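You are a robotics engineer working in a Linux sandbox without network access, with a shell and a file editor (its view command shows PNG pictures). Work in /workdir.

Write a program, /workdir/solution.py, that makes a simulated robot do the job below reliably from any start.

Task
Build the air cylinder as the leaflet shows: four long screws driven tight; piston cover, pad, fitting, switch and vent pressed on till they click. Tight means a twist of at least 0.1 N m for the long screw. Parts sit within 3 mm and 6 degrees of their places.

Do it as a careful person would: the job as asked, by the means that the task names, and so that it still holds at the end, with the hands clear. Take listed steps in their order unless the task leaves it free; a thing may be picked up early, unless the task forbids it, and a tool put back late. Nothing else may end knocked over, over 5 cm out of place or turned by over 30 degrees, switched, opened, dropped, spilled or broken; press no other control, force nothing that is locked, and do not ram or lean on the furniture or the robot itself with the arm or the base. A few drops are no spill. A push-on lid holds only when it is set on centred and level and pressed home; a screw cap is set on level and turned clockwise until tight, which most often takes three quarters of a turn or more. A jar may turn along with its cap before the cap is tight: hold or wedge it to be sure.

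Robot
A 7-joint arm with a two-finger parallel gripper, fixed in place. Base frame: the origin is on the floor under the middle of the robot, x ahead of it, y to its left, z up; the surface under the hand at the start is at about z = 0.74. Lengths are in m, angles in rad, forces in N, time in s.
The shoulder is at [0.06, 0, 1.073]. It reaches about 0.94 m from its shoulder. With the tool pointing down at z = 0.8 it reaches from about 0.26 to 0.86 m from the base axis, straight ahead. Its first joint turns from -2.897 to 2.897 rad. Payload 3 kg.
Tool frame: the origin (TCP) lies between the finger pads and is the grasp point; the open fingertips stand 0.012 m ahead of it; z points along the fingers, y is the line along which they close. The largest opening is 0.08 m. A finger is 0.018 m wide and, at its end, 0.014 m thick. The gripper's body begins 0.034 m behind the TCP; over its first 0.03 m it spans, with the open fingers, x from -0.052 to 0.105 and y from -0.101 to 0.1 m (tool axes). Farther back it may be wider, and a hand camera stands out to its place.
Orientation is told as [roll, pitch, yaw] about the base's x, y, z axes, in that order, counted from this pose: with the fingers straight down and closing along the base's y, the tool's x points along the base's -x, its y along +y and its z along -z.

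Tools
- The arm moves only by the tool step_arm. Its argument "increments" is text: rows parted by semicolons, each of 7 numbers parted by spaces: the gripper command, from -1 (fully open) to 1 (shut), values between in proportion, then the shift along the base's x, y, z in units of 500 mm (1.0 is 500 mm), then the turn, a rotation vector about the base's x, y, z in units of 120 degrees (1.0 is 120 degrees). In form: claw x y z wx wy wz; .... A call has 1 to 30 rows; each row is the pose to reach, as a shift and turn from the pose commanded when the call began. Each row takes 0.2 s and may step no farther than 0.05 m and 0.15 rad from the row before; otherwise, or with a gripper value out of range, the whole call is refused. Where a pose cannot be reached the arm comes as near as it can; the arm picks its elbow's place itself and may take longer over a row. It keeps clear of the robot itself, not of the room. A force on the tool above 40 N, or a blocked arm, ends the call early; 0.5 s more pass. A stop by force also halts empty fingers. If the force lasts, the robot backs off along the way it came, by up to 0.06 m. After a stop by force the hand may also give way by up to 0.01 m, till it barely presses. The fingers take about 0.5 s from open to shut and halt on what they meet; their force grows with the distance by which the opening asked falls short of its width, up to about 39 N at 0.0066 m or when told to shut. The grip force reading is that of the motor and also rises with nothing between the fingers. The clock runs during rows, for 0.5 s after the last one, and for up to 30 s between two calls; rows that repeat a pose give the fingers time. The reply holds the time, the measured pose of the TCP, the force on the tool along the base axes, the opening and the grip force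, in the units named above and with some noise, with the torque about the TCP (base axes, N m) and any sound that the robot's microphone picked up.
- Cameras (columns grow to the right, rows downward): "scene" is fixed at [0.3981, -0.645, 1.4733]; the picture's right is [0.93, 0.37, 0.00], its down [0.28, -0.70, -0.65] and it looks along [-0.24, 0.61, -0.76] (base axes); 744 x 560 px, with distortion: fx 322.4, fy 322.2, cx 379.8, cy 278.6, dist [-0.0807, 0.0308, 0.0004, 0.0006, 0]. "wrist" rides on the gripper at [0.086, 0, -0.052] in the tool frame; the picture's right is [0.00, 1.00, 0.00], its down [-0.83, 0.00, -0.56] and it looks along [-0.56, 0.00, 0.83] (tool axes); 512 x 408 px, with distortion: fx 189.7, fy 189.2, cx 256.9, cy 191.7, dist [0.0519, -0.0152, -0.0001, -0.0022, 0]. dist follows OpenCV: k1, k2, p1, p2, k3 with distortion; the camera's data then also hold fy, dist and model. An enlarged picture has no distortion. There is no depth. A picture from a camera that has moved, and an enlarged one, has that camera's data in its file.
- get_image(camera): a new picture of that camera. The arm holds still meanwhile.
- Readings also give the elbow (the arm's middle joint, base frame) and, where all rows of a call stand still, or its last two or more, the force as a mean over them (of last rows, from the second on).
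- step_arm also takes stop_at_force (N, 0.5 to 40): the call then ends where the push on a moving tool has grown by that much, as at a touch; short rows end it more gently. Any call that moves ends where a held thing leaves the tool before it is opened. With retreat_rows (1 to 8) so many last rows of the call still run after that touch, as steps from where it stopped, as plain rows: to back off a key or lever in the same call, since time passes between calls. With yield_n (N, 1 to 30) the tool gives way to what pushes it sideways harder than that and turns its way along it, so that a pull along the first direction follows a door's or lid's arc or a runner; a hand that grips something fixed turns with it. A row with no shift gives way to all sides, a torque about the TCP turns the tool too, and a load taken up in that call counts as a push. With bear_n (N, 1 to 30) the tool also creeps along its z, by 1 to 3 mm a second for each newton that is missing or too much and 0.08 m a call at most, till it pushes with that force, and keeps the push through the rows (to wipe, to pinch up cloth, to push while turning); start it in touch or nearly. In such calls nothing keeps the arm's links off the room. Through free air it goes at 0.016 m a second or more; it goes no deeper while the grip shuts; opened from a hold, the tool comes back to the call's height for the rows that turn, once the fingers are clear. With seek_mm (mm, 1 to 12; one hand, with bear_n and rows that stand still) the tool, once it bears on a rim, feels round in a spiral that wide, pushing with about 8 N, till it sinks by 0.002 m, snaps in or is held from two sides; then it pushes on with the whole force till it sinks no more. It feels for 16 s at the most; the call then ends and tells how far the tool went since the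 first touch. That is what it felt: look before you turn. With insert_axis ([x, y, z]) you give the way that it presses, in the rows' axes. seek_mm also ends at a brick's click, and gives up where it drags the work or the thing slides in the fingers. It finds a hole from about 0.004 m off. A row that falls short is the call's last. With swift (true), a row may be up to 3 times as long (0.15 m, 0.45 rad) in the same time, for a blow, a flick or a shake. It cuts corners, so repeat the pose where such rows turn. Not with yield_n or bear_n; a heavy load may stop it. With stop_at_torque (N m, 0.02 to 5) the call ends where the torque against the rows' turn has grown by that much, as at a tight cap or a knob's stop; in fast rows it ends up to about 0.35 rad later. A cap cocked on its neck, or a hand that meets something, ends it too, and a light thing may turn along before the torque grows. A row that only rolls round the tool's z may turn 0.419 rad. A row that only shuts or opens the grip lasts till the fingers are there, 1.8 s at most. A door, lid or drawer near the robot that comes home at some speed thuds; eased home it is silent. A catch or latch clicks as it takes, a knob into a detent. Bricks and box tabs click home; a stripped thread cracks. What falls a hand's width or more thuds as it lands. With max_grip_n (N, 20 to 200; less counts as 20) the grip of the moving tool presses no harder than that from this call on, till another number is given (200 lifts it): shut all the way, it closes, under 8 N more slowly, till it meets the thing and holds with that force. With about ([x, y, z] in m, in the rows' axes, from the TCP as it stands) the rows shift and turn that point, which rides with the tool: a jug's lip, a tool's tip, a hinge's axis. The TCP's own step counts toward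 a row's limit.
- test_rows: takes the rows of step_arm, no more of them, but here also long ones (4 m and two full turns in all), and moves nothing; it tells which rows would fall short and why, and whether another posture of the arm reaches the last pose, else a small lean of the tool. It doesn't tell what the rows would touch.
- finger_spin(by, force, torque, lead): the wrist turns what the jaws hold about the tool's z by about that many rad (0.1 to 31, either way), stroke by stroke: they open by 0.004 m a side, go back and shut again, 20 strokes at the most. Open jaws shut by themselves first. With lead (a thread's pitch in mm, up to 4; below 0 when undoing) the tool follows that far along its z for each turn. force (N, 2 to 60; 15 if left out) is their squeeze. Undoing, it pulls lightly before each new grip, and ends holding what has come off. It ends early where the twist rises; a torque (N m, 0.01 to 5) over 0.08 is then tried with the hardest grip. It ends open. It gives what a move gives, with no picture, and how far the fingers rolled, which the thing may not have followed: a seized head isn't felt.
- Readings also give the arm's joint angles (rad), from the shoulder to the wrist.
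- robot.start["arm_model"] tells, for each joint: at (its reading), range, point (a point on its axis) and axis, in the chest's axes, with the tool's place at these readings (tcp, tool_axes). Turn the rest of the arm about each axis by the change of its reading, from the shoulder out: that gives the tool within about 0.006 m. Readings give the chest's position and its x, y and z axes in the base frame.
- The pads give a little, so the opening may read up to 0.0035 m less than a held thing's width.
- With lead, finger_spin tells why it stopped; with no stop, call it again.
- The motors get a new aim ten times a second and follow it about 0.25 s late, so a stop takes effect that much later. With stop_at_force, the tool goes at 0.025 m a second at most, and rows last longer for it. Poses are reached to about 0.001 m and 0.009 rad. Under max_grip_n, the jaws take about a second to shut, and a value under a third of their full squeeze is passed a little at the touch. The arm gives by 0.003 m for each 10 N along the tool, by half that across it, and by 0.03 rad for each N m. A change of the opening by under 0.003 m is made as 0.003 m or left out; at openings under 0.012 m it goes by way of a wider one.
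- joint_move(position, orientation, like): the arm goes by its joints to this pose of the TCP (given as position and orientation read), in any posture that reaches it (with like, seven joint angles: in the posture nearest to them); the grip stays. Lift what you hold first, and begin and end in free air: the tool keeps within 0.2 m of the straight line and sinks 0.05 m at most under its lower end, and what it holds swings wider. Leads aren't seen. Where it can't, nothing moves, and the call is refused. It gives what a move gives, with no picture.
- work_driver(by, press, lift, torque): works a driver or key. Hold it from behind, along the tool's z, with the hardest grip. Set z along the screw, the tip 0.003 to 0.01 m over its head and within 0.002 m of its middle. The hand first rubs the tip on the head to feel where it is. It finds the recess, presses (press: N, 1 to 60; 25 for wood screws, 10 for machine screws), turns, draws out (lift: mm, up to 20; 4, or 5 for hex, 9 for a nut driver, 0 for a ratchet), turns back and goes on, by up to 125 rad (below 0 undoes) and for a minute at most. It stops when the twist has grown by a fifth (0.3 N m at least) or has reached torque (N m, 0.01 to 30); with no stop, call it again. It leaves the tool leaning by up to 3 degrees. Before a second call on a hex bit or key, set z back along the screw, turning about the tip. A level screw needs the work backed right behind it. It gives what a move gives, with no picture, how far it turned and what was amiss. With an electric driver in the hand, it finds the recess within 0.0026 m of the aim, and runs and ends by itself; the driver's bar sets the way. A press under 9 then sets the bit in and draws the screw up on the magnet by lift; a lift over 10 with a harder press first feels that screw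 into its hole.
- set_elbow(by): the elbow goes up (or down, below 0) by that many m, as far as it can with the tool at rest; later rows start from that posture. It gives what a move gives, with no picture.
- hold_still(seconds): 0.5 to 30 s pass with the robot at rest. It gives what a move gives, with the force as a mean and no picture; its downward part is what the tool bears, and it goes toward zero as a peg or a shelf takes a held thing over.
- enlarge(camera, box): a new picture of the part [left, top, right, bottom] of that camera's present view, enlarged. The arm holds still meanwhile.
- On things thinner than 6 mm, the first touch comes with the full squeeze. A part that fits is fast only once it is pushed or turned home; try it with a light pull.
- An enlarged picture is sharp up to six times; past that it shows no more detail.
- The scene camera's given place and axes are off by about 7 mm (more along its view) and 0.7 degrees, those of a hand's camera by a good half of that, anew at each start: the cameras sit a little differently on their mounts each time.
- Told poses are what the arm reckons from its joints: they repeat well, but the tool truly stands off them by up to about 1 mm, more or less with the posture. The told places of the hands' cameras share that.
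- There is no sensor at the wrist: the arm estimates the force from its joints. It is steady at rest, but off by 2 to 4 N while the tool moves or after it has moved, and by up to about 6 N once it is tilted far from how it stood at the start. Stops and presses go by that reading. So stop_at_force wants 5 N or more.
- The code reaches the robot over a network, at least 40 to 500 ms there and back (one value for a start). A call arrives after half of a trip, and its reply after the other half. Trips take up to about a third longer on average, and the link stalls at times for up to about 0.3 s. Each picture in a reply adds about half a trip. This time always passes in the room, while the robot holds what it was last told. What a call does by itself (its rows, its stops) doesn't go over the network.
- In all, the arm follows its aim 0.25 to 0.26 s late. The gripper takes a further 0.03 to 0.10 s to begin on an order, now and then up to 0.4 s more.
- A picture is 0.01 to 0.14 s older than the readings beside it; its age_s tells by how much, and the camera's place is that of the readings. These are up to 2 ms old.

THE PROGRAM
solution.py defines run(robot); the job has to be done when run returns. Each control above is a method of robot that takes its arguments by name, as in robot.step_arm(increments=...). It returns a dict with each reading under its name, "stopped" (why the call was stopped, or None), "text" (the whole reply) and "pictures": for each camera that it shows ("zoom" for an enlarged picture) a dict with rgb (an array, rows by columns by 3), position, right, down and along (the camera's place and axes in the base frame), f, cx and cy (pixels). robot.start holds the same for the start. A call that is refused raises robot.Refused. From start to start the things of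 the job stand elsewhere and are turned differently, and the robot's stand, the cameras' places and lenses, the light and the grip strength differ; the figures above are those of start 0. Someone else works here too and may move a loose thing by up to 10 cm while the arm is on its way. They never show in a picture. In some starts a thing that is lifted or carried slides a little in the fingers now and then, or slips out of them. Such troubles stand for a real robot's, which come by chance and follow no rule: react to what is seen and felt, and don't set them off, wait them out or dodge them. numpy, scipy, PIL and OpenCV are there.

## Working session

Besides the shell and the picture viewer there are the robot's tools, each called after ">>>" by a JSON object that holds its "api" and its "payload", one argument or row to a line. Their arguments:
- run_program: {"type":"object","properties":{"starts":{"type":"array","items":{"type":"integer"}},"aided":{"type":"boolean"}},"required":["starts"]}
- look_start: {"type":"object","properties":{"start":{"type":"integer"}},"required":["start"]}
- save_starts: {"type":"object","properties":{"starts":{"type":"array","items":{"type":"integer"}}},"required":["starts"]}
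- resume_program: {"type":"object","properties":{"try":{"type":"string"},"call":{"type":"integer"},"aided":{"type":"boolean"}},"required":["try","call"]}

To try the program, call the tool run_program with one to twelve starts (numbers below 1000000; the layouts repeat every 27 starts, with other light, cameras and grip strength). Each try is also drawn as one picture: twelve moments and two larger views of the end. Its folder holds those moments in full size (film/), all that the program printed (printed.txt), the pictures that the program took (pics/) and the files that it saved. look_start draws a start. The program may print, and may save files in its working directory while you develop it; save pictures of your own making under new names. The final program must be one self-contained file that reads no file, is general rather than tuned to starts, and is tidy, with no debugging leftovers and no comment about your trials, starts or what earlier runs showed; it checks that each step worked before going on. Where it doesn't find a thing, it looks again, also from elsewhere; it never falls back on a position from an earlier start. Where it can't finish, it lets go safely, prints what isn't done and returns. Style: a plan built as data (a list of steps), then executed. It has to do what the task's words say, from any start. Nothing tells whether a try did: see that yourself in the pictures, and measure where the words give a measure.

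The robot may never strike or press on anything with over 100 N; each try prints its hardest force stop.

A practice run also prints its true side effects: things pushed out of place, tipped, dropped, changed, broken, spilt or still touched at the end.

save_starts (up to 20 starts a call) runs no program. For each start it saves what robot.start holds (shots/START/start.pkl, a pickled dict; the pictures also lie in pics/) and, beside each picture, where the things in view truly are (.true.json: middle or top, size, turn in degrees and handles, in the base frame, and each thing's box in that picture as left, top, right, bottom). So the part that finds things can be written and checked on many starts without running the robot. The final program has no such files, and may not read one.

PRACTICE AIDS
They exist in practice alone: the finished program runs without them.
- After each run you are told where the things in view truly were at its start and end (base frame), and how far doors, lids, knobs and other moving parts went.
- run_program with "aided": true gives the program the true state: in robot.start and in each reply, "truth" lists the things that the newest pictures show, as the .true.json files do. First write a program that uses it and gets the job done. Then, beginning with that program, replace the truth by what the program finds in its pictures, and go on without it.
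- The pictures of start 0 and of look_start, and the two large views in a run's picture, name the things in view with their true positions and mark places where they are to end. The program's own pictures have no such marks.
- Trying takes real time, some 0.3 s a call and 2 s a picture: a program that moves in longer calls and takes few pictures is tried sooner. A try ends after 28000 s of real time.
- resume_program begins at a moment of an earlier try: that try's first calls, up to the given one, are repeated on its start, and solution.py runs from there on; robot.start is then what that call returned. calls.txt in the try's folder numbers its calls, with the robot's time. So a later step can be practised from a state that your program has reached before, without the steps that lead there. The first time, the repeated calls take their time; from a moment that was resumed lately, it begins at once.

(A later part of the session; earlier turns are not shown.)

```bash
cd /workdir && cat dev/src/40* dev/src/45*
```

```text
# ---------------------------------------------------------------- pictures

# Mean and spread of each paint, as colours_of gives them, less the colour of the bench.
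PAINTS = {
    "bench": ((0.0, 0.0, -0.1), (0.04, 0.04, 0.55)),
    "wood": ((0.38, -0.5, 0.0), (0.07, 0.11, 0.55)),
    "paper": ((0.19, -0.2, 0.25), (0.05, 0.06, 0.5)),
    "grey": ((0.13, -0.13, -0.05), (0.045, 0.045, 0.5)),
    "steel": ((0.16, -0.15, 0.05), (0.06, 0.06, 0.5)),
    "white": ((0.18, -0.19, 0.4), (0.05, 0.05, 0.3)),
    "black": ((0.11, -0.09, -1.05), (0.1, 0.1, 0.38)),
    "blue": ((-0.2, 0.32, -0.25), (0.14, 0.11, 0.4)),
    "brown": ((0.28, -0.18, -0.45), (0.08, 0.07, 0.3)),
    "yellow": ((0.3, -0.85, 0.15), (0.1, 0.25, 0.4)),
    "brass": ((0.31, -0.65, -0.05), (0.1, 0.26, 0.6)),
    "ochre": ((0.39, -0.56, -0.4), (0.1, 0.22, 0.3)),
    "green": ((-0.3, -0.45, -0.1), (0.14, 0.18, 0.4)),
    "red": ((0.85, -0.38, -0.5), (0.25, 0.14, 0.5)),
    "scarlet": ((1.13, -0.25, -0.7), (0.17, 0.08, 0.5)),
    "lemon": ((0.44, -1.4, 0.0), (0.1, 0.3, 0.5)),
    "orange": ((0.68, -0.62, -0.2), (0.18, 0.15, 0.4)),
}


def colours_of(rgb):
    """Redness, blueness and brightness, as logarithms."""
    r, g, b = cv2.split(np.log(cv2.GaussianBlur(rgb.astype(np.float32), (0, 0), 0.7) + 8))
    return np.dstack([r - g, b - g, g])


def bench_colour(rgb):
    colours = colours_of(rgb)
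    blue = colours[..., 1] - colours[..., 0]
    return np.median(colours[blue > np.percentile(blue, 85) - 0.12], 0)


class View:
    """An undistorted wrist picture, with the poses of the camera that took it and of the tool."""

    def __init__(self, picture, camera, tool, opening, bench):
        self.rgb = np.asarray(picture["rgb"])
        self.f, self.centre = picture["f"], np.array([picture["cx"], picture["cy"]]) - 0.5
        self.size = np.array(self.rgb.shape[1::-1])
        self.camera, self.tool, self.bench = camera, tool, bench
        self.hand = Thing(hand_kind(round(opening / MM)), tool)
        self.tones = np.log(self.rgb.astype(np.float32) + 16)
        self.ridge_maps, self.paint_maps = {}, {}

    def project(self, points):
        """Pixels of points in the camera's frame."""
        return self.centre + self.f * points[..., :2] / np.maximum(points[..., 2:], 1e-3)

    def pixels(self, points):
        return self.project(apply(inverse(self.camera), points))

    def within(self, pixels, margin=0):
        return ((pixels >= margin) & (pixels <= self.size - 1 - margin)).all(-1)

    def shows(self, points, screens=()):
        """Which points are in the picture and not behind the hand or the screening things."""
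        seen = self.within(self.pixels(points), 4)
        for thing in [self.hand, *screens]:
            seen[seen] = ~thing.hides(points[seen], self.camera[:3, 3])
        return seen

    @cached_property
    def clear(self):
        """1 where the hand leaves the picture free, else 0."""
        grid = np.stack(np.meshgrid(*(np.arange(0, n, 4) for n in self.size)), -1)
        rays = np.dstack([(grid - self.centre) / self.f, np.ones(grid.shape[:2])]).reshape(-1, 3)
        hidden = self.hand.hides(apply(self.camera, rays), self.camera[:3, 3]).reshape(grid.shape[:2])
        return cv2.resize(cv2.erode(1 - hidden.astype(np.float32), np.ones((3, 3))), tuple(self.size))

    def beside(self, things):
        """The same view, in which what the things account for counts as not seen."""
        view = copy(self)
        view.clear = self.clear.copy()
        for thing in things:
            points = apply(inverse(self.camera), thing.skin)
            for paint in np.unique(thing.kind.shape.paints):
                pixels = self.project(points[(thing.kind.shape.paints == paint) & (points[:, 2] > 0.02)])
                if self.within(pixels).any():
                    outline = cv2.fillConvexPoly(0 * self.clear, cv2.convexHull(pixels.round().astype(np.int32)), 1)
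                    matching = np.minimum(1, 2 * self.likeness(paint)) * cv2.dilate(outline, np.ones((3, 3)))
                    view.clear *= 1 - cv2.dilate(matching, np.ones((3, 3)))
        return view

    def likeness(self, paint):
        """How like a paint each pixel is, from 0 to 1."""
        if paint not in self.paint_maps:
            mean, spread = np.array(PAINTS[paint], np.float32)
            unlike = (((colours_of(self.rgb) - self.bench - mean) / spread) ** 2).sum(2)
            self.paint_maps[paint] = (1 / (1 + (unlike / 4) ** 2)).astype(np.float32)
        return self.paint_maps[paint]

    def ridges(self, blur):
        """Edge strength (0 to 1) as a vector at twice the angle of the edge's normal."""
        if blur not in self.ridge_maps:
            soft = cv2.GaussianBlur(self.tones, (0, 0), max(1.0, blur / 2))
            gx, gy = (cv2.Sobel(soft, cv2.CV_32F, 1 - k, k, scale=max(1.0, blur / 2) / 8) for k in (0, 1))
            xx, yy, xy = (gx * gx).mean(2), (gy * gy).mean(2), (gx * gy).mean(2)
            floor = max(0.02 ** 2, 6 * float(np.median(xx + yy)))
            ridge = np.dstack([xx - yy, 2 * xy]) / (xx + yy + floor)[..., None]
            self.ridge_maps[blur] = cv2.GaussianBlur(ridge, (0, 0), blur / 2)
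        return self.ridge_maps[blur]


def sample(image, pixels):
    """The image's values at an array of pixels, whose last axis is (column, row)."""
    return cv2.remap(image, pixels.astype(np.float32), None, cv2.INTER_LINEAR, borderMode=cv2.BORDER_REPLICATE)


@dataclass
class Sighting:
    """A shape in a view: place(x) is its pose for the unknowns x; screens are things that may hide it."""
    view: View
    shape: Shape
    place: object
    screens: list = field(default_factory=list)

    def edges(self, x, count):
        """Visible edge points: their pixels, normals and motion with the unknowns."""
        t, view = self.place(x), self.view
        eye = apply(inverse(t), view.camera[:3, 3])
        step = max(self.shape.radius / count, 2.5 * length(eye - self.shape.centre) / view.f)
        points, ways = self.shape.edges(eye, step)
        seen = view.shows(apply(t, points), self.screens)
        points, ways = points[seen], ways[seen]
        pixels = view.pixels(apply(t, points))
        along = unit(view.pixels(apply(t, points + ways * 1e-4)) - pixels)
        motion = np.stack([(view.pixels(apply(self.place(x + 1e-5 * d), points)) - pixels) / 1e-5
                           for d in np.eye(len(x))], -1)
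        return pixels, along[:, ::-1] * [1, -1], motion


def search_edges(sightings, x, spread, rng):
    """The unknowns near x at which most model edges lie on picture edges: a
    random search that narrows down, on ever sharper pictures."""
    edges = [s.edges(x, 10) for s in sightings]
    motion = np.concatenate([m for _, _, m in edges]) * spread
    if len(motion) < 10:
        return x
    reach = np.sqrt((motion ** 2).sum((1, 2)).mean())
    tries = rng.normal(size=(1500, len(x)))
    scatter = np.minimum(1, 1 / (np.sqrt((motion ** 2).sum(1).mean(0)) + 1e-9))
    for blur in [b for b in (12, 8, 5, 3, 2) if b <= max(reach / 3, 2)][-4:] + [2]:
        score = np.zeros(len(tries))
        for sighting, (pixels, normal, moves) in zip(sightings, edges):
            if len(pixels):
                ridge = sample(sighting.view.ridges(blur), pixels + np.tensordot(tries * spread, moves, (1, 2)))
                double = np.stack([normal[:, 0] ** 2 - normal[:, 1] ** 2, 2 * normal[:, 0] * normal[:, 1]], 1)
                score += ridge.reshape(len(tries), -1) @ double.ravel()
        score = score / len(motion) - 0.004 * (tries ** 2).sum(1)
        best = tries[np.argsort(-score)[:40]]
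        jitter = rng.normal(size=(600, len(x))) * np.minimum(0.6, scatter * blur * 0.6)
        tries = np.vstack([best, best[(rng.random(600) ** 2 * 40).astype(int)] + jitter])
    return x + best[0] * spread


def nearest_edges(view, pixels, normal, width):
    """For each point: how far along its normal the likeliest picture edge lies, and its weight."""
    steps = np.arange(-np.ceil(2.5 * width) - 2, np.ceil(2.5 * width) + 2.1, 0.5)
    across = pixels[:, None] + steps[:, None] * normal[:, None]
    along = normal[:, None, ::-1] * [1, -1]
    profile = sum(sample(view.tones, across + k * along) for k in (-1.5, -0.5, 0.5, 1.5)) / 4
    slope = np.sqrt(((profile[:, 3:] - profile[:, :-3]) ** 2).mean(2)) / 1.5
    slope = (slope[:, 1:] + slope[:, :-1]) / 2
    before, here, after = slope[:, :-2], slope[:, 1:-1], slope[:, 2:]
    offset = steps[3:-3] + 0.25 * (before - after) / np.minimum(before - 2 * here + after, -1e-9)
    strength = np.where((here > before) & (here >= after), here ** 2 / (here ** 2 + 0.025 ** 2), 0)
    pick = (np.arange(len(pixels)), (strength * np.exp(-0.5 * (offset / width) ** 2)).argmax(1))
    return np.where(strength[pick] > 0, offset[pick], 0), strength[pick]


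def fit_edges(sightings, spread, search=True):
    """Finds the unknowns (0 +- spread) that lay the shapes' edges on the pictures'.
    Returns them with the share of the model's edges that the pictures bear out."""
    spread = np.asarray(spread, float)
    x = np.zeros(len(spread))
    if search:
        x = search_edges(sightings, x, spread, np.random.default_rng(0))
    support = 0.0
    for width in (2.5, 2.0, 1.5, 1.2, 1.0):
        rows, offsets, weights = [], [], []
        for sighting in sightings:
            pixels, normal, motion = sighting.edges(x, 25)
            if len(pixels):
                offset, weight = nearest_edges(sighting.view, pixels, normal, width)
                rows.append((motion * normal[..., None]).sum(1) * spread)
                offsets.append(offset)
                weights.append(weight)
        if not rows:
            return x, 0.0
        rows, offsets, weights = np.vstack(rows), np.concatenate(offsets), np.concatenate(weights)
        step = np.zeros(len(x))
        for _ in range(4):
            trust = weights / (1 + ((offsets - rows @ step) / width) ** 2) ** 2
            gain = rows.T * trust * 0.1
            step = np.linalg.solve(gain @ rows + np.eye(len(x)), gain @ offsets - x / spread)
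        x = x + step * spread
        support = float(trust.sum() / (len(trust) + 8))
    return x, support


def measure(thing, views, spread, screens=(), frame=None):
    """The thing where the views show it, and the share of its edges that they bear out. The spread is
    that of its shift along and turn about a frame's axes, or else the base's axes at its centre."""
    frame = pose(thing.centre) if frame is None else frame
    fits = []
    for spin in spins_of(thing.kind.phases):
        def place(x, within=inverse(frame) @ thing.pose @ spin):
            return frame @ pose(x[:3], turn(x[3:])) @ within

        x, support = fit_edges([Sighting(view, thing.kind.shape, place, in_line(screens, thing, view))
                                for view in views], spread)
        fits.append((Thing(thing.kind, place(x)), support))
    return max(fits, key=lambda fit: fit[1])


def in_line(things, target, view):
    """Those of the things that may stand between a view's camera and the target."""
    way = unit(target.centre - view.camera[:3, 3])
    return [thing for thing in things if length(np.cross(thing.centre - target.centre, way))
            < thing.kind.shape.radius + target.kind.shape.radius + 10 * MM]



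# ---------------------------------------------------------------- finding things by their paints

@lru_cache
def probes(kind):
    """Points on a kind's skin, by paint, and points just off it, where its paints should not show."""
    shape, rng = kind.shape, np.random.default_rng(0)
    gap, count = 6 * MM + 0.015 * shape.radius, int(120 + 2e4 * shape.radius ** 2)
    on = {str(paint): rng.permutation(shape.skin[shape.paints == paint])[:count] for paint in np.unique(shape.paints)}
    corners = np.vstack([shape.edges(shape.centre + way, 2 * MM)[0] for way in [*np.eye(3), *-np.eye(3)]])
    around = corners[rng.integers(len(corners), size=4000)] + gap * unit(rng.normal(size=(4000, 3)))
    return on, around[shape.distance(around) > 0.7 * gap][:count + 150]


def paint_score(on, around, weights=None):
    """High only where each paint shows on the thing and none of them around it."""
    return np.sqrt(np.exp(np.average(np.log(np.array(on) + 0.03), 0, weights)) * np.maximum(1 - around, 0))


class PaintTest:
    """Tells how well the colours in some views bear out poses near that of a thing."""

    def __init__(self, thing, views, screens):
        on, around = probes(thing.kind)
        self.groups = [([paint], []) for paint in on] + [(list(on), [])]
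        for view in views:
            eye, near = view.camera[:3, 3], in_line(screens, thing, view)
            for (_, group), points in zip(self.groups, [*on.values(), around]):
                far = apply(thing.pose, points)
                if points is around:
                    far = eye + (far - eye) * (eye[2] - BENCH_Z) / np.maximum(eye[2] - far[:, 2:], 0.02)
                seen = ~thing.hides(far, eye) & view.shows(far, near)
                if seen.any():
                    group.append((view, points[seen]))

    def scores(self, poses):
        means = []
        for paints, group in self.groups:
            total, count = np.zeros(len(poses)), 8
            for view, points in group:
                seen = inverse(view.camera) @ np.array(poses)
                pixels = view.project(points @ seen[:, :3, :3].transpose(0, 2, 1) + seen[:, None, :3, 3])
                weight = sample(view.clear, pixels)
                total += (weight * np.max([sample(view.likeness(paint), pixels) for paint in paints], 0)).sum(1)
                count = count + 0.7 * weight.sum(1) + 0.3 * len(points)
            means.append(total / count)
        weights = [min(20, 0.1 + sum(len(points) for _, points in group)) for _, group in self.groups[:-1]]
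        return paint_score(means[:-1], means[-1], weights)


def slide_to_fit(thing, views, screens):
    """The thing slid and turned on the bench till its paints fit best."""
    rng, radius = np.random.default_rng(0), thing.kind.shape.radius
    scale = 2 * MM + 0.12 * radius
    while scale > 0.7 * MM:
        moves = rng.normal(size=(120, 6)) * scale * np.array([1, 1, 0, 0, 0, 1 / radius])
        poses = [thing.pose] + [nudged(thing.pose, move, thing.centre) for move in moves]
        thing = Thing(thing.kind, poses[PaintTest(thing, views, screens).scores(poses).argmax()])
        scale *= 0.65
    return thing


class Sweep:
    """The paints in some views, laid on level grids about a pose on the bench."""
    CELL, LEVEL = 2.5 * MM, 6 * MM

    def __init__(self, views, middle, reach, known=(), fallen=()):
        self.views, self.known, self.fallen, self.layers = [view.beside(known) for view in views], known, fallen, {}
        self.count = np.ceil(2 * np.array(reach) / self.CELL).astype(int)
        self.corner = middle @ pose([-reach[0], -reach[1], 0])

    def layer(self, paint, level):
        """The mean likeness to a paint over the views; for paint None, how many views there are."""
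        if (paint, level) not in self.layers:
            total = 0
            for view in self.views:
                t = inverse(view.camera) @ shifted(self.corner, UP * level * self.LEVEL)
                lens = np.array([[view.f, 0, view.centre[0]], [0, view.f, view.centre[1]], [0, 0, 1]])
                image = view.clear * (view.likeness(paint) if paint else 1)
                total = total + cv2.warpPerspective(image, lens @ (t[:3, [0, 1, 3]] * [self.CELL, self.CELL, 1]),
                                                    tuple(self.count), flags=cv2.INTER_LINEAR | cv2.WARP_INVERSE_MAP)
            self.layers[paint, level] = (total + 0.01) / (self.layer(None, level) + 0.1) if paint else total
        return self.layers[paint, level]

    @cached_property
    def bare(self):
        """The contours of the stretches of bare bench."""
        blue = cv2.morphologyEx((self.layer("bench", 0) > 0.4).astype(np.uint8), cv2.MORPH_OPEN, np.ones((5, 5)))
        contours = cv2.findContours(blue, cv2.RETR_EXTERNAL, cv2.CHAIN_APPROX_SIMPLE)[0]
        return [contour for contour in contours if cv2.contourArea(contour) > 0.002 / self.CELL ** 2]

    @cached_property
    def bench(self):
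        """1 on the grid within the bench's outline and a little beyond, else 0."""
        within = np.zeros(self.count[::-1], np.uint8)
        if self.bare:
            cv2.fillConvexPoly(within, cv2.convexHull(np.vstack(self.bare)), 1)
        return cv2.dilate(within, np.ones((7, 7)))

    def outline(self):
        """The corners of the bench's largest bare stretch, in the base frame."""
        cells = cv2.convexHull(max(self.bare, key=cv2.contourArea))[:, 0]
        return apply(self.corner, np.c_[cells, np.zeros(len(cells))] * self.CELL)

    def on_bench(self, point):
        column, row = np.clip(apply(inverse(self.corner), point)[:2] / self.CELL, 0, self.count - 1).astype(int)
        return self.bench[row, column] > 0

    def mean_over(self, paints, points, stride):
        """For each place on the grid: the paints' mean likeness at points that are counted from it."""
        nx, ny = self.count
        total = np.zeros((ny, nx), np.float32)[::stride, ::stride].copy()
        for x, y, level in np.round(points / [self.CELL, self.CELL, self.LEVEL]).astype(int):
            for paint in paints:
                part = self.layer(paint, level)[max(y, y % stride)::stride, max(x, x % stride)::stride]
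                room = total[max(0, -(y // stride)):, max(0, -(x // stride)):]
                rows, columns = np.minimum(part.shape, room.shape)
                room[:rows, :columns] += part[:rows, :columns]
        return total / max(len(points), 1)

    def guesses(self, kind):
        """The places where a thing of a kind may be, by its paints alone; the likeliest first."""
        on, around = probes(kind)
        peaks = []
        for rest in [*kind.rests, *(kind.tumbles if kind in self.fallen else ())]:
            rest = shifted(rest, -flat(apply(rest, kind.shape.centre)))
            ground = apply(rest, around)
            ground = ground[(ground[:, 2] > 0) & ~Thing(kind, rest).hides(ground - UP, UP * 9)]
            groups = [([paint], apply(rest, points[:60 // len(on)])) for paint, points in on.items()]
            groups.append((list(on), ground[:30]))
            extent = np.linalg.norm(apply(rest, kind.shape.skin)[:, :2], axis=1).max()
            stride = max(1, round(extent / 12 / self.CELL))
            margin = 1 + 2 * int(max(0, extent - 0.1) / self.CELL)
            within = cv2.erode(self.bench, np.ones((margin, margin)))[::stride, ::stride]
            folds = kind.folds if abs(rest[2, 2]) > 0.9 else 1
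            for yaw in np.arange(0, 2 * np.pi / folds, np.clip(8 * MM / extent, 0.1, 0.3)) if folds else [0]:
                spin = pose(rot=turn(UP * yaw))
                means = [self.mean_over(paints, apply(spin, points), stride) for paints, points in groups]
                score = paint_score(means[:-1], means[-1]) * within
                tops = (score >= cv2.dilate(score, np.ones((7, 7)))) & (score > 0.35)
                peaks += [(score[row, column], np.array([column, row, 0]) * stride * self.CELL, spin @ rest)
                          for row, column in np.argwhere(tops)]
        peaks.sort(key=lambda peak: -peak[0])
        return (Thing(kind, self.corner @ shifted(rest, place)) for _, place, rest in peaks[:1500])

    def spots(self, kinds, count):
        """Where on the bench the paints of the kinds show most, apart from the known things."""
        paints = {paint for kind in kinds for paint in probes(kind)[0]}
        showing = np.max([self.layer(paint, 1) for paint in paints], 0) * cv2.erode(self.bench, np.ones((15, 15)))
        showing = cv2.GaussianBlur(showing, (0, 0), 2.5)
        for _ in range(count):
            _, most, _, cell = cv2.minMaxLoc(showing)
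            if most > 0.2:
                yield apply(self.corner, np.r_[cell, 0] * self.CELL)
            cv2.circle(showing, cell, int(0.07 / self.CELL), 0, -1)


def alike(a, b):
    """Whether two poses of a thing lie so near that fitting leads from one to the other."""
    across, _, along = (a.pose[:3, :3] * b.pose[:3, :3]).sum(0)
    return (length(a.centre - b.centre) < 6 * MM + 0.5 * a.kind.shape.radius
            and (abs(along) if a.kind.flips else along) > 0.8 and [1, across, abs(across)][a.kind.folds] > 0.8)


def clash(a, b):
    """Whether two things would take up the same room."""
    if length(a.centre - b.centre) > a.kind.shape.radius + b.kind.shape.radius:
        return False
    a, b = sorted([a, b], key=lambda thing: thing.kind.shape.radius)
    return (b.distance(a.skin[::3]) < 0).mean() > 0.3


def resting_spread(kind, shift):
    return [shift, shift, kind.rise, kind.lean, kind.lean, min(0.15, 1.5 * shift / kind.shape.radius)]


def verified(thing, views, spread, screens):
    """A thing measured in some views, as (score, thing): how well edges and paints bear it out."""
    thing, support = measure(thing, views, spread, screens)
    return support * PaintTest(thing, views, screens).scores([thing.pose])[0], thing


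def findings(kind, sweep, count=3):
    """The likeliest places of things of a kind beside the known ones, each as (score, thing)."""
    guesses, known, count = [], sweep.known, count + len(kind.tumbles) * (kind in sweep.fallen)
    for guess in sweep.guesses(kind):
        if not any(alike(guess, other) for other in guesses) and not any(clash(guess, other) for other in known):
            guesses.append(guess)
            if len(guesses) == 3 * count:
                break
    slid = []
    for guess in guesses:
        views = [view for view in sweep.views if view.shows(guess.skin[::7]).mean() > 0.15]
        guess = slide_to_fit(guess, views, known)
        if views and sweep.on_bench(guess.centre):
            slid.append((PaintTest(guess, views, known).scores([guess.pose])[0], guess, views))
    found = []
    for _, guess, views in sorted(slid, key=lambda entry: -entry[0])[:count]:
        score, thing = verified(guess, views, resting_spread(kind, 2.5 * MM), known)
        found.append((score * (0.9 if thing.tumbled else 1), thing))
    return sorted(found, key=lambda finding: -finding[0])


def identify(kinds, views, middle, reach, known, fallen, least):
    """The things of the listed kinds that the views show beside the known ones, within a reach
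    of a pose. Where two kinds fit the same spot, the better fit takes it."""
    wanted, found = list(kinds), []
    for _ in range(2):
        sweep = Sweep(views, middle, reach, known + found, fallen)
        options = [finding for kind in dict.fromkeys(wanted) for finding in findings(kind, sweep, 2 + wanted.count(kind))]
        for score, thing in sorted(options, key=lambda option: -option[0]):
            if score > least and thing.kind in wanted and not any(clash(thing, other) for other in known + found):
                wanted.remove(thing.kind)
                found.append(thing)
                NOTE("  found", thing.kind.name, score=score, at=thing.centre / MM)
    return found


def contents(rack, views):
    """The things that belong to a piece of furniture, the way round that fits the views."""
    ways = [[Thing(kind, rack.pose @ spin @ place) for kind, place in FURNITURE[rack.kind]]
            for spin in rack.kind.likenesses()]
    return max(ways, key=lambda things: sum(PaintTest(thing, views, [rack]).scores([thing.pose])[0] for thing in things))
```

```bash
cd /workdir && cat dev/src/50* dev/src/60* 
```

```text
# ---------------------------------------------------------------- the arm

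class Chain:
    """The arm's kinematics."""

    def __init__(self, start):
        model = start["arm_model"]
        chest = pose(start["chest position"], np.array(start["chest axes"]).T)
        self.at = np.array(model["at"])
        self.low, self.high = np.array(model["range"]).T + [[0.04], [-0.04]]
        self.low[3] = 0.5
        self.points = apply(chest, model["point"])
        self.axes = unit(np.array(model["axis"]) @ chest[:3, :3].T)
        self.tool = chest @ pose(model["tcp"], Rotation.from_matrix(np.array(model["tool_axes"]).T).as_matrix())
        self.shoulder = self.points[0]

    def forward(self, q):
        """The tool's pose, and each joint's point and axis."""
        rot, shift = np.eye(3), np.zeros(3)
        points, axes = np.empty((7, 3)), np.empty((7, 3))
        for k in range(7):
            points[k], axes[k] = rot @ self.points[k] + shift, rot @ self.axes[k]
            rot = rot @ turn(self.axes[k] * (q[k] - self.at[k]))
            shift = points[k] - rot @ self.points[k]
        return pose(shift, rot) @ self.tool, points, axes

    def balls(self, q):
        """Balls that hold the wrist and the forearm: their centres and radii."""
        _, points, axes = self.forward(q)
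        wrist, fore, side, motor = points[4], axes[4], axes[5], points[6] - 0.107 * axes[6]
        balls = [(motor, 0.052), (motor - 0.04 * axes[6], 0.052), ((motor + wrist) / 2, 0.055), (wrist, 0.062),
                 (wrist + 0.07 * side, 0.062), (wrist + 0.08 * side - 0.08 * fore, 0.05),
                 (wrist + 0.06 * side - 0.16 * fore, 0.05), (wrist - 0.25 * fore, 0.075), (points[3], 0.1)]
        return np.array([centre for centre, _ in balls]), np.array([radius for _, radius in balls])

    def strain(self, q):
        """How awkward a posture is: joints near their ends, the elbow or wrist swung out."""
        share = (2 * q - self.low - self.high) / (self.high - self.low)
        return (share ** 8).sum(-1) + 0.15 * q[..., 2] ** 2 + 0.03 * q[..., 4] ** 2

    def solve(self, goal, q, relax=False):
        """The posture near q with the tool at goal, or None. With relax it eases the strain, too."""
        q = np.array(q, float)
        for k in range(50):
            tool, points, axes = self.forward(q)
            error = np.r_[goal[:3, 3] - tool[:3, 3], 0.3 * rotvec_of(goal[:3, :3] @ tool[:3, :3].T)]
            easing = relax and k < 25
            if length(error) < 2e-4 and not easing:
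                return q
            jacobian = np.hstack([np.cross(axes, tool[:3, 3] - points), 0.3 * axes]).T
            pull = -0.3 * (self.strain(q + 1e-4 * np.eye(7)) - self.strain(q)) / 1e-4 if easing else np.zeros(7)
            for _ in range(2):
                step = pull + jacobian.T @ np.linalg.solve(jacobian @ jacobian.T + 1e-4 * np.eye(6),
                                                           error - jacobian @ pull)
                stuck = ((q <= self.low) & (step < 0)) | ((q >= self.high) & (step > 0))
                if not stuck.any():
                    break
                jacobian[:, stuck], pull[stuck] = 0, 0
            q = np.clip(q + step / max(1, np.abs(step).max() / 0.4), self.low, self.high)
        return None

    def may_reach(self, goal):
        return length(goal[:3, 3] - 0.21 * goal[:3, 2] - self.shoulder) < 0.81

    def postures(self, goal):
        """Postures with the tool at goal, the easiest first."""
        if not self.may_reach(goal):
            return []
        found = []
        for roll in (0.0,) if goal[2, 2] < -0.9 else (0.0, -1.4, 1.4):
            seed = np.array([heading(goal[:3, 3] - 0.2 * goal[:3, 2] - self.shoulder), 0.3, 0, 1.9, roll, 1.0, 0])
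            tool = self.forward(seed)[0]
            across = tool[:3, :3].T @ turn_between(goal[:3, 2], tool[:3, 2]) @ goal[:3, 0]
            middle = (self.low[6] + self.high[6]) / 2
            seed[6] = np.clip(middle + wrap(heading(across) - middle), self.low[6], self.high[6])
            q = self.solve(goal, seed, relax=True)
            if q is not None and all(length(q - other) > 0.3 for other in found):
                found.append(q)
        return sorted(found, key=self.strain)


class Arm:
    """Moves the tool and keeps the latest readings."""

    def __init__(self, robot):
        self.robot = robot
        self.chain = Chain(robot.start)
        self.claw = -1.0
        self.offset = np.zeros(3)
        self.sounds = ""            # what the microphone has picked up since this was last emptied
        self.read(robot.start)

    def read(self, reply):
        rot = Rotation.from_euler("xyz", reply["orientation"]).as_matrix() @ TOOL_DOWN
        self.tool = pose(reply["position"] - self.offset, rot)
        self.joints = np.array(reply["joint angles"])
        self.opening = reply["gripper_width"]
        self.force, self.twist = np.array(reply["ft_force"]), reply["moment"][2]
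        self.stopped = reply.get("stopped")
        self.sounds += f" {reply.get('heard', '')}"

    def rows(self, steps, **options):
        """One call of step_arm; the steps are shifts and turns from the pose at its start."""
        scaled = np.array(steps) / np.repeat([0.5, 120 * DEG], 3)
        text = "; ".join(" ".join(f"{value:.6f}" for value in [self.claw, *row]) for row in scaled)
        self.read(self.robot.step_arm(increments=text, **options))

    def move(self, *goals, speed=0.23, **options):
        """Goes straight from goal to goal, at one speed or one for each. Returns whether it got there."""
        path = [self.tool]
        for goal, pace in zip(goals, np.broadcast_to(speed, len(goals))):
            start = path[-1]
            count = max(length(goal[:3, 3] - start[:3, 3]) / (0.2 * pace),
                        length(rotvec_of(goal[:3, :3] @ start[:3, :3].T)) / 0.13)
            path += [blend(start, goal, share) for share in np.linspace(0, 1, int(count + 1.98))[1:]]
        for first in range(1, len(path), 30):
            self.rows([np.r_[t[:3, 3] - self.tool[:3, 3], rotvec_of(t[:3, :3] @ self.tool[:3, :3].T)]
                       for t in path[first:first + 30]], **options)
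            if self.stopped:
                return False
        return True

    def swing(self, goal, joints):
        """Goes to a pose by the joints or, if the robot refuses that, by rows along the same way."""
        angles = Rotation.from_matrix(goal[:3, :3] @ TOOL_DOWN).as_euler("xyz")
        try:
            self.read(self.robot.joint_move(position=goal[:3, 3].tolist(), orientation=angles.tolist(),
                                            like=joints.tolist()))
        except self.robot.Refused:
            self.move(*[self.chain.forward(q)[0] for q in np.linspace(self.joints, joints, 6)[1:]])
        return not self.stopped

    def aim_fingers(self, opening):
        """Sets the opening that the fingers take with the next move."""
        self.claw = 1 - 2 * min(opening, WIDE_OPEN) / WIDE_OPEN

    def fingers(self, opening):
        self.aim_fingers(opening)
        self.rows([np.zeros(6)])

    def bear_down(self, force, **options):
        """Creeps straight down till the tool pushes with a force, and keeps that up for a while."""
        self.rows([np.zeros(6)] * 8, bear_n=force, insert_axis=[0, 0, -1], **options)


def told_pose(picture):
    axes = np.stack([picture["right"], picture["down"], picture["along"]], 1)
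    return pose(picture["position"], Rotation.from_matrix(axes).as_matrix())


class Camera:
    """The wrist camera."""
    PITCH = 34.16 * DEG
    AXES = turn(-EY * PITCH) @ turn(UP * np.pi / 2)

    def __init__(self, arm):
        self.arm = arm
        self.lens = arm.robot.start["pictures"]["wrist"]
        self.told_mount = pose(apply(inverse(arm.tool), self.lens["position"]), self.AXES)
        self.error = pose()         # where the camera truly is, seen from where it is told to be
        self.bench = None
        self.pairs = []             # readings of the tool, each with the camera's told pose

    @property
    def mount(self):
        return self.told_mount @ self.error

    def box(self, points):
        """The part of the picture that holds the points."""
        lens = self.lens
        size = np.array(lens["rgb"].shape[1::-1])
        seen = apply(inverse(self.arm.tool @ self.mount), points)
        rays = np.clip(seen[:, :2] / np.maximum(seen[:, 2:], 1e-3), -1.3, 1.3)
        matrix = np.array([[lens["f"], 0, lens["cx"]], [0, lens.get("fy", lens["f"]), lens["cy"]], [0, 0, 1]])
        pixels = cv2.projectPoints(np.c_[rays, np.ones(len(rays))], np.zeros(3), np.zeros(3), matrix,
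                                   np.array(lens.get("dist", np.zeros(5)), float))[0][:, 0]
        low, high = np.clip([pixels.min(0), pixels.max(0)], 0, size)
        half = size / 2 * np.clip(((high - low) / size).max(), 1 / 6, 1)
        middle = np.clip((low + high) / 2, half, size - half)
        return [int(round(value)) for value in [*(middle - half), *(middle + half)]]

    def look(self, points, margin=10 * MM):
        """An enlarged view of the points and a margin about them."""
        points = np.vstack([np.atleast_2d(points) + margin * way for way in [*np.eye(3), *-np.eye(3)]])
        picture = self.arm.robot.enlarge(camera="wrist", box=self.box(points))["pictures"]["zoom"]
        told = told_pose(picture)
        self.pairs.append((self.arm.tool, told))
        if self.bench is None:
            self.bench = bench_colour(picture["rgb"])
        return View(picture, told @ self.error, told @ inverse(self.told_mount), self.arm.opening, self.bench)

    def facing(self, place, target, yaw):
        """The tool's pose at which the camera stands at a place and sees the target clear of the fingers."""
        rot = turn_between(-UP, target - place) @ tool_axes(yaw, self.PITCH - 14 * DEG)
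        return pose(place - rot @ self.mount[:3, 3], rot)

    def calibrate(self, sightings):
        """Finds how the camera truly sits from several (view, fixture as measured in it). Returns the fixture."""
        points = FIXTURE.shape.skin[::40]
        first = sightings[0][1]

        def misfit(x):
            error, fixture = nudged(pose(), x[:6]), nudged(first.pose, x[6:])
            gaps = [view.project(apply(inverse(view.camera @ error) @ fixture, points))
                    - view.pixels(apply(seen.pose, points)) for view, seen in sightings]
            level = np.r_[(fixture[2, 3] - BENCH_Z) / MM, fixture[:2, 2] / 0.002]
            return np.r_[np.ravel(gaps) * 2 / len(points) ** 0.5, x[:3] / (6 * MM), x[3:6] / 0.008, level]

        x = least_squares(misfit, np.zeros(12), x_scale=MM).x
        self.error = nudged(pose(), x[:6])
        self.match_readings()
        return Thing(FIXTURE, nudged(first.pose, x[6:]))

    def match_readings(self):
        """Tells the camera's place on the tool from the level offset that the tool's readings have."""
        rows = np.vstack([np.c_[told[:3, :3] @ self.AXES.T, -np.eye(3)[:, :2]] for _, told in self.pairs])
        x = np.linalg.lstsq(rows, np.ravel([told[:3, 3] - tool[:3, 3] for tool, told in self.pairs]), rcond=None)[0]
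        self.told_mount, self.arm.offset = pose(x[:3], self.AXES), np.r_[x[3:], 0]
        self.arm.tool = shifted(self.arm.tool, -self.arm.offset)

# ---------------------------------------------------------------- keeping clear

@lru_cache
def hand_boxes(opening_mm):
    """The hand's boxes in the tool's frame: centres, half sizes, and which of them are fingers."""
    fingers = fingers_shape(opening_mm).solids
    boxes = [*fingers, *PALM.solids, *WRIST.solids]
    return (np.array([box.centre for box in boxes]), np.array([box.half for box in boxes]),
            np.arange(len(boxes)) < len(fingers))


def hand_lowest(tool, opening):
    """The height of the lowest corner of each of the hand's boxes."""
    centres, halves, _ = hand_boxes(round(opening / MM))
    return apply(tool, centres)[:, 2] - halves @ np.abs(tool[2, :3])


def lift_needed(tool, opening, points, margin):
    """How far above a pose the hand has to stop, as it comes straight down, to keep a margin from the
    points (its body keeps 2 mm more) and to clear the bench. Zero if it gets there."""
    centres, halves, is_finger = hand_boxes(round(opening / MM))
    lift = max(0.0, (BENCH_Z + np.where(is_finger, 1, 5) * MM - hand_lowest(tool, opening)).max() - 1e-6)
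    halves = halves + margin + 2 * MM * ~is_finger[:, None]
    middles, spans = apply(tool, centres), halves @ np.abs(tool[:3, :3].T)
    x, y, z = points[points[:, 2] > (middles - spans)[:, 2].min()].T
    box, point = np.nonzero((z > (middles - spans)[:, 2:]) & (np.abs(x - middles[:, :1]) < spans[:, :1])
                            & (np.abs(y - middles[:, 1:2]) < spans[:, 1:2]))
    local = (np.stack([x[point], y[point], z[point]], 1) - middles[box]) @ tool[:3, :3]
    enter, leave = box_crossing(local, -tool[2, :3], halves[box])
    return leave[leave > enter].max(initial=lift)


def tops(points, cell=3 * MM):
    """Of the points that stand one above the other, the highest."""
    points = points[np.argsort(-points[:, 2])]
    return points[np.unique(np.round(points[:, :2] / cell) @ [1, 10000], return_index=True)[1]]


def obstacles(things, *without):
    return tops(np.vstack([np.empty((0, 3))] + [thing.skin for thing in things if thing not in without]))


def arm_room(chain, joints, points):
    """How far the wrist and the forearm stay from the bench and the points."""
    centres, radii = chain.balls(joints)
    room = (centres[:, 2] - radii).min() - BENCH_Z
    gaps = points[points[:, 2] > BENCH_Z + room - 0.05, None] - centres
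    gaps[..., 2] = np.minimum(gaps[..., 2], 0)
    return (np.linalg.norm(gaps, axis=-1) - radii).min(initial=room)


def around(points, place, radius):
    return points[np.linalg.norm(points[:, :2] - place[:2], axis=1) < radius]


class Pilot:
    """Takes the hand, and what it holds, from place to place above the things on the bench."""
    CRUISE = 0.2

    def __init__(self, arm, things):
        self.arm, self.chain, self.things = arm, arm.chain, things
        self.load = None            # the held thing, with its pose in the tool's frame

    def load_skin(self, tool):
        return apply(tool, self.load.skin[::5]) if self.load else np.empty((0, 3))

    def height(self, tool):
        """How far above the bench the hand and its load are."""
        return min(hand_lowest(tool, self.arm.opening).min(), self.load_skin(tool)[:, 2].min(initial=9)) - BENCH_Z

    def raised(self, tool, height):
        return shifted(tool, UP * max(0.0, height - self.height(tool)))

    def lifted(self, joints, height, reach=1.0):
        """A posture with the hand raised to a height and drawn in to a reach, if the arm can do that."""
        tool = self.chain.forward(joints)[0]
        out = flat(tool[:3, 3] - self.chain.shoulder)
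        higher = self.chain.solve(self.raised(shifted(tool, unit(out) * min(0.0, reach - length(out))), height), joints)
        return joints if higher is None else higher

    def swing_is_clear(self, start, end, points):
        floor = min(self.CRUISE, *(self.height(self.chain.forward(joints)[0]) for joints in (start, end))) - 0.03
        points = points[points[:, 2] > BENCH_Z + floor - 0.03]
        for joints in np.linspace(start, end, int(np.abs(end - start).max() / 0.04) + 2):
            tool = self.chain.forward(joints)[0]
            load, near = self.load_skin(tool), around(points, tool[:3, 3], 0.3)
            if (self.height(tool) < floor or arm_room(self.chain, joints, points) < 0.02
                    or lift_needed(tool, self.arm.opening, near, 0.015) > 0
                    or (len(load) and len(near) and cKDTree(load).query(near)[0].min() < 0.02)):
                return False
        return True

    def legs(self, start, end):
        """The swing between two postures, cut into legs that keep near a straight line."""
        path = np.array([self.chain.forward(joints)[0][:3, 3] for joints in np.linspace(start, end, 9)])
        if (np.linalg.norm(path - np.linspace(path[0], path[-1], 9), axis=1).max() < 0.15
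                and path[:, 2].min() > min(path[0, 2], path[-1, 2]) - 0.035):
            return [end]
        return self.legs(start, (start + end) / 2) + self.legs((start + end) / 2, end)

    def route(self, joints, points):
        """The lowest clear way to above a posture, direct or else nearer to the shoulder:
        the pose to rise to, and the postures to swing through."""
        for detour in (False, True):
            start, end = self.arm.joints, joints
            for height in np.arange(2, 20) * self.CRUISE / 8:
                start, end = self.lifted(start, height), self.lifted(end, height)
                stops = [start, *[self.lifted(stop, height, 0.6) for stop in (start, end) if detour], end]
                swings = list(zip(stops, stops[1:]))
                if height >= self.CRUISE and all(self.swing_is_clear(*swing, points) for swing in swings):
                    return self.chain.forward(start)[0], [leg for swing in swings for leg in self.legs(*swing)]
        raise Trouble("there is no clear way for the arm")

    def require(self, arrived):
        if not arrived:
            raise Trouble(f"the arm was stopped on its way ({self.arm.stopped})")

    def travel(self, goal, joints):
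        """Up, across and straight down to a pose; slowly where the hand passes close by something."""
        arm, points = self.arm, obstacles(self.things)
        apart = inverse(goal) @ at_height(arm.tool, goal[2, 3])
        if length(apart[:3, 3]) > 12 * MM or length(rotvec_of(apart[:3, :3])) > 8 * DEG:
            there = self.chain.solve(goal, joints)
            top, legs = self.route(joints if there is None else there, points)
            self.require(top[2, 3] < arm.tool[2, 3] + 3 * MM or arm.move(top))
            for leg in legs:
                self.require(arm.swing(self.chain.forward(leg)[0], leg))
            if arm.tool[2, 3] < goal[2, 3] + 3 * MM:
                return
        level = max(arm.tool[2, 3], goal[2, 3])
        tight = goal[2, 3] + lift_needed(goal, arm.opening, around(points, goal[:3, 3], 0.2), 10 * MM)
        self.require(arm.move(at_height(arm.tool, level), at_height(goal, level), at_height(goal, min(tight, level)),
                              goal, speed=[0.1, 0.1, 0.23, 0.05]))
```

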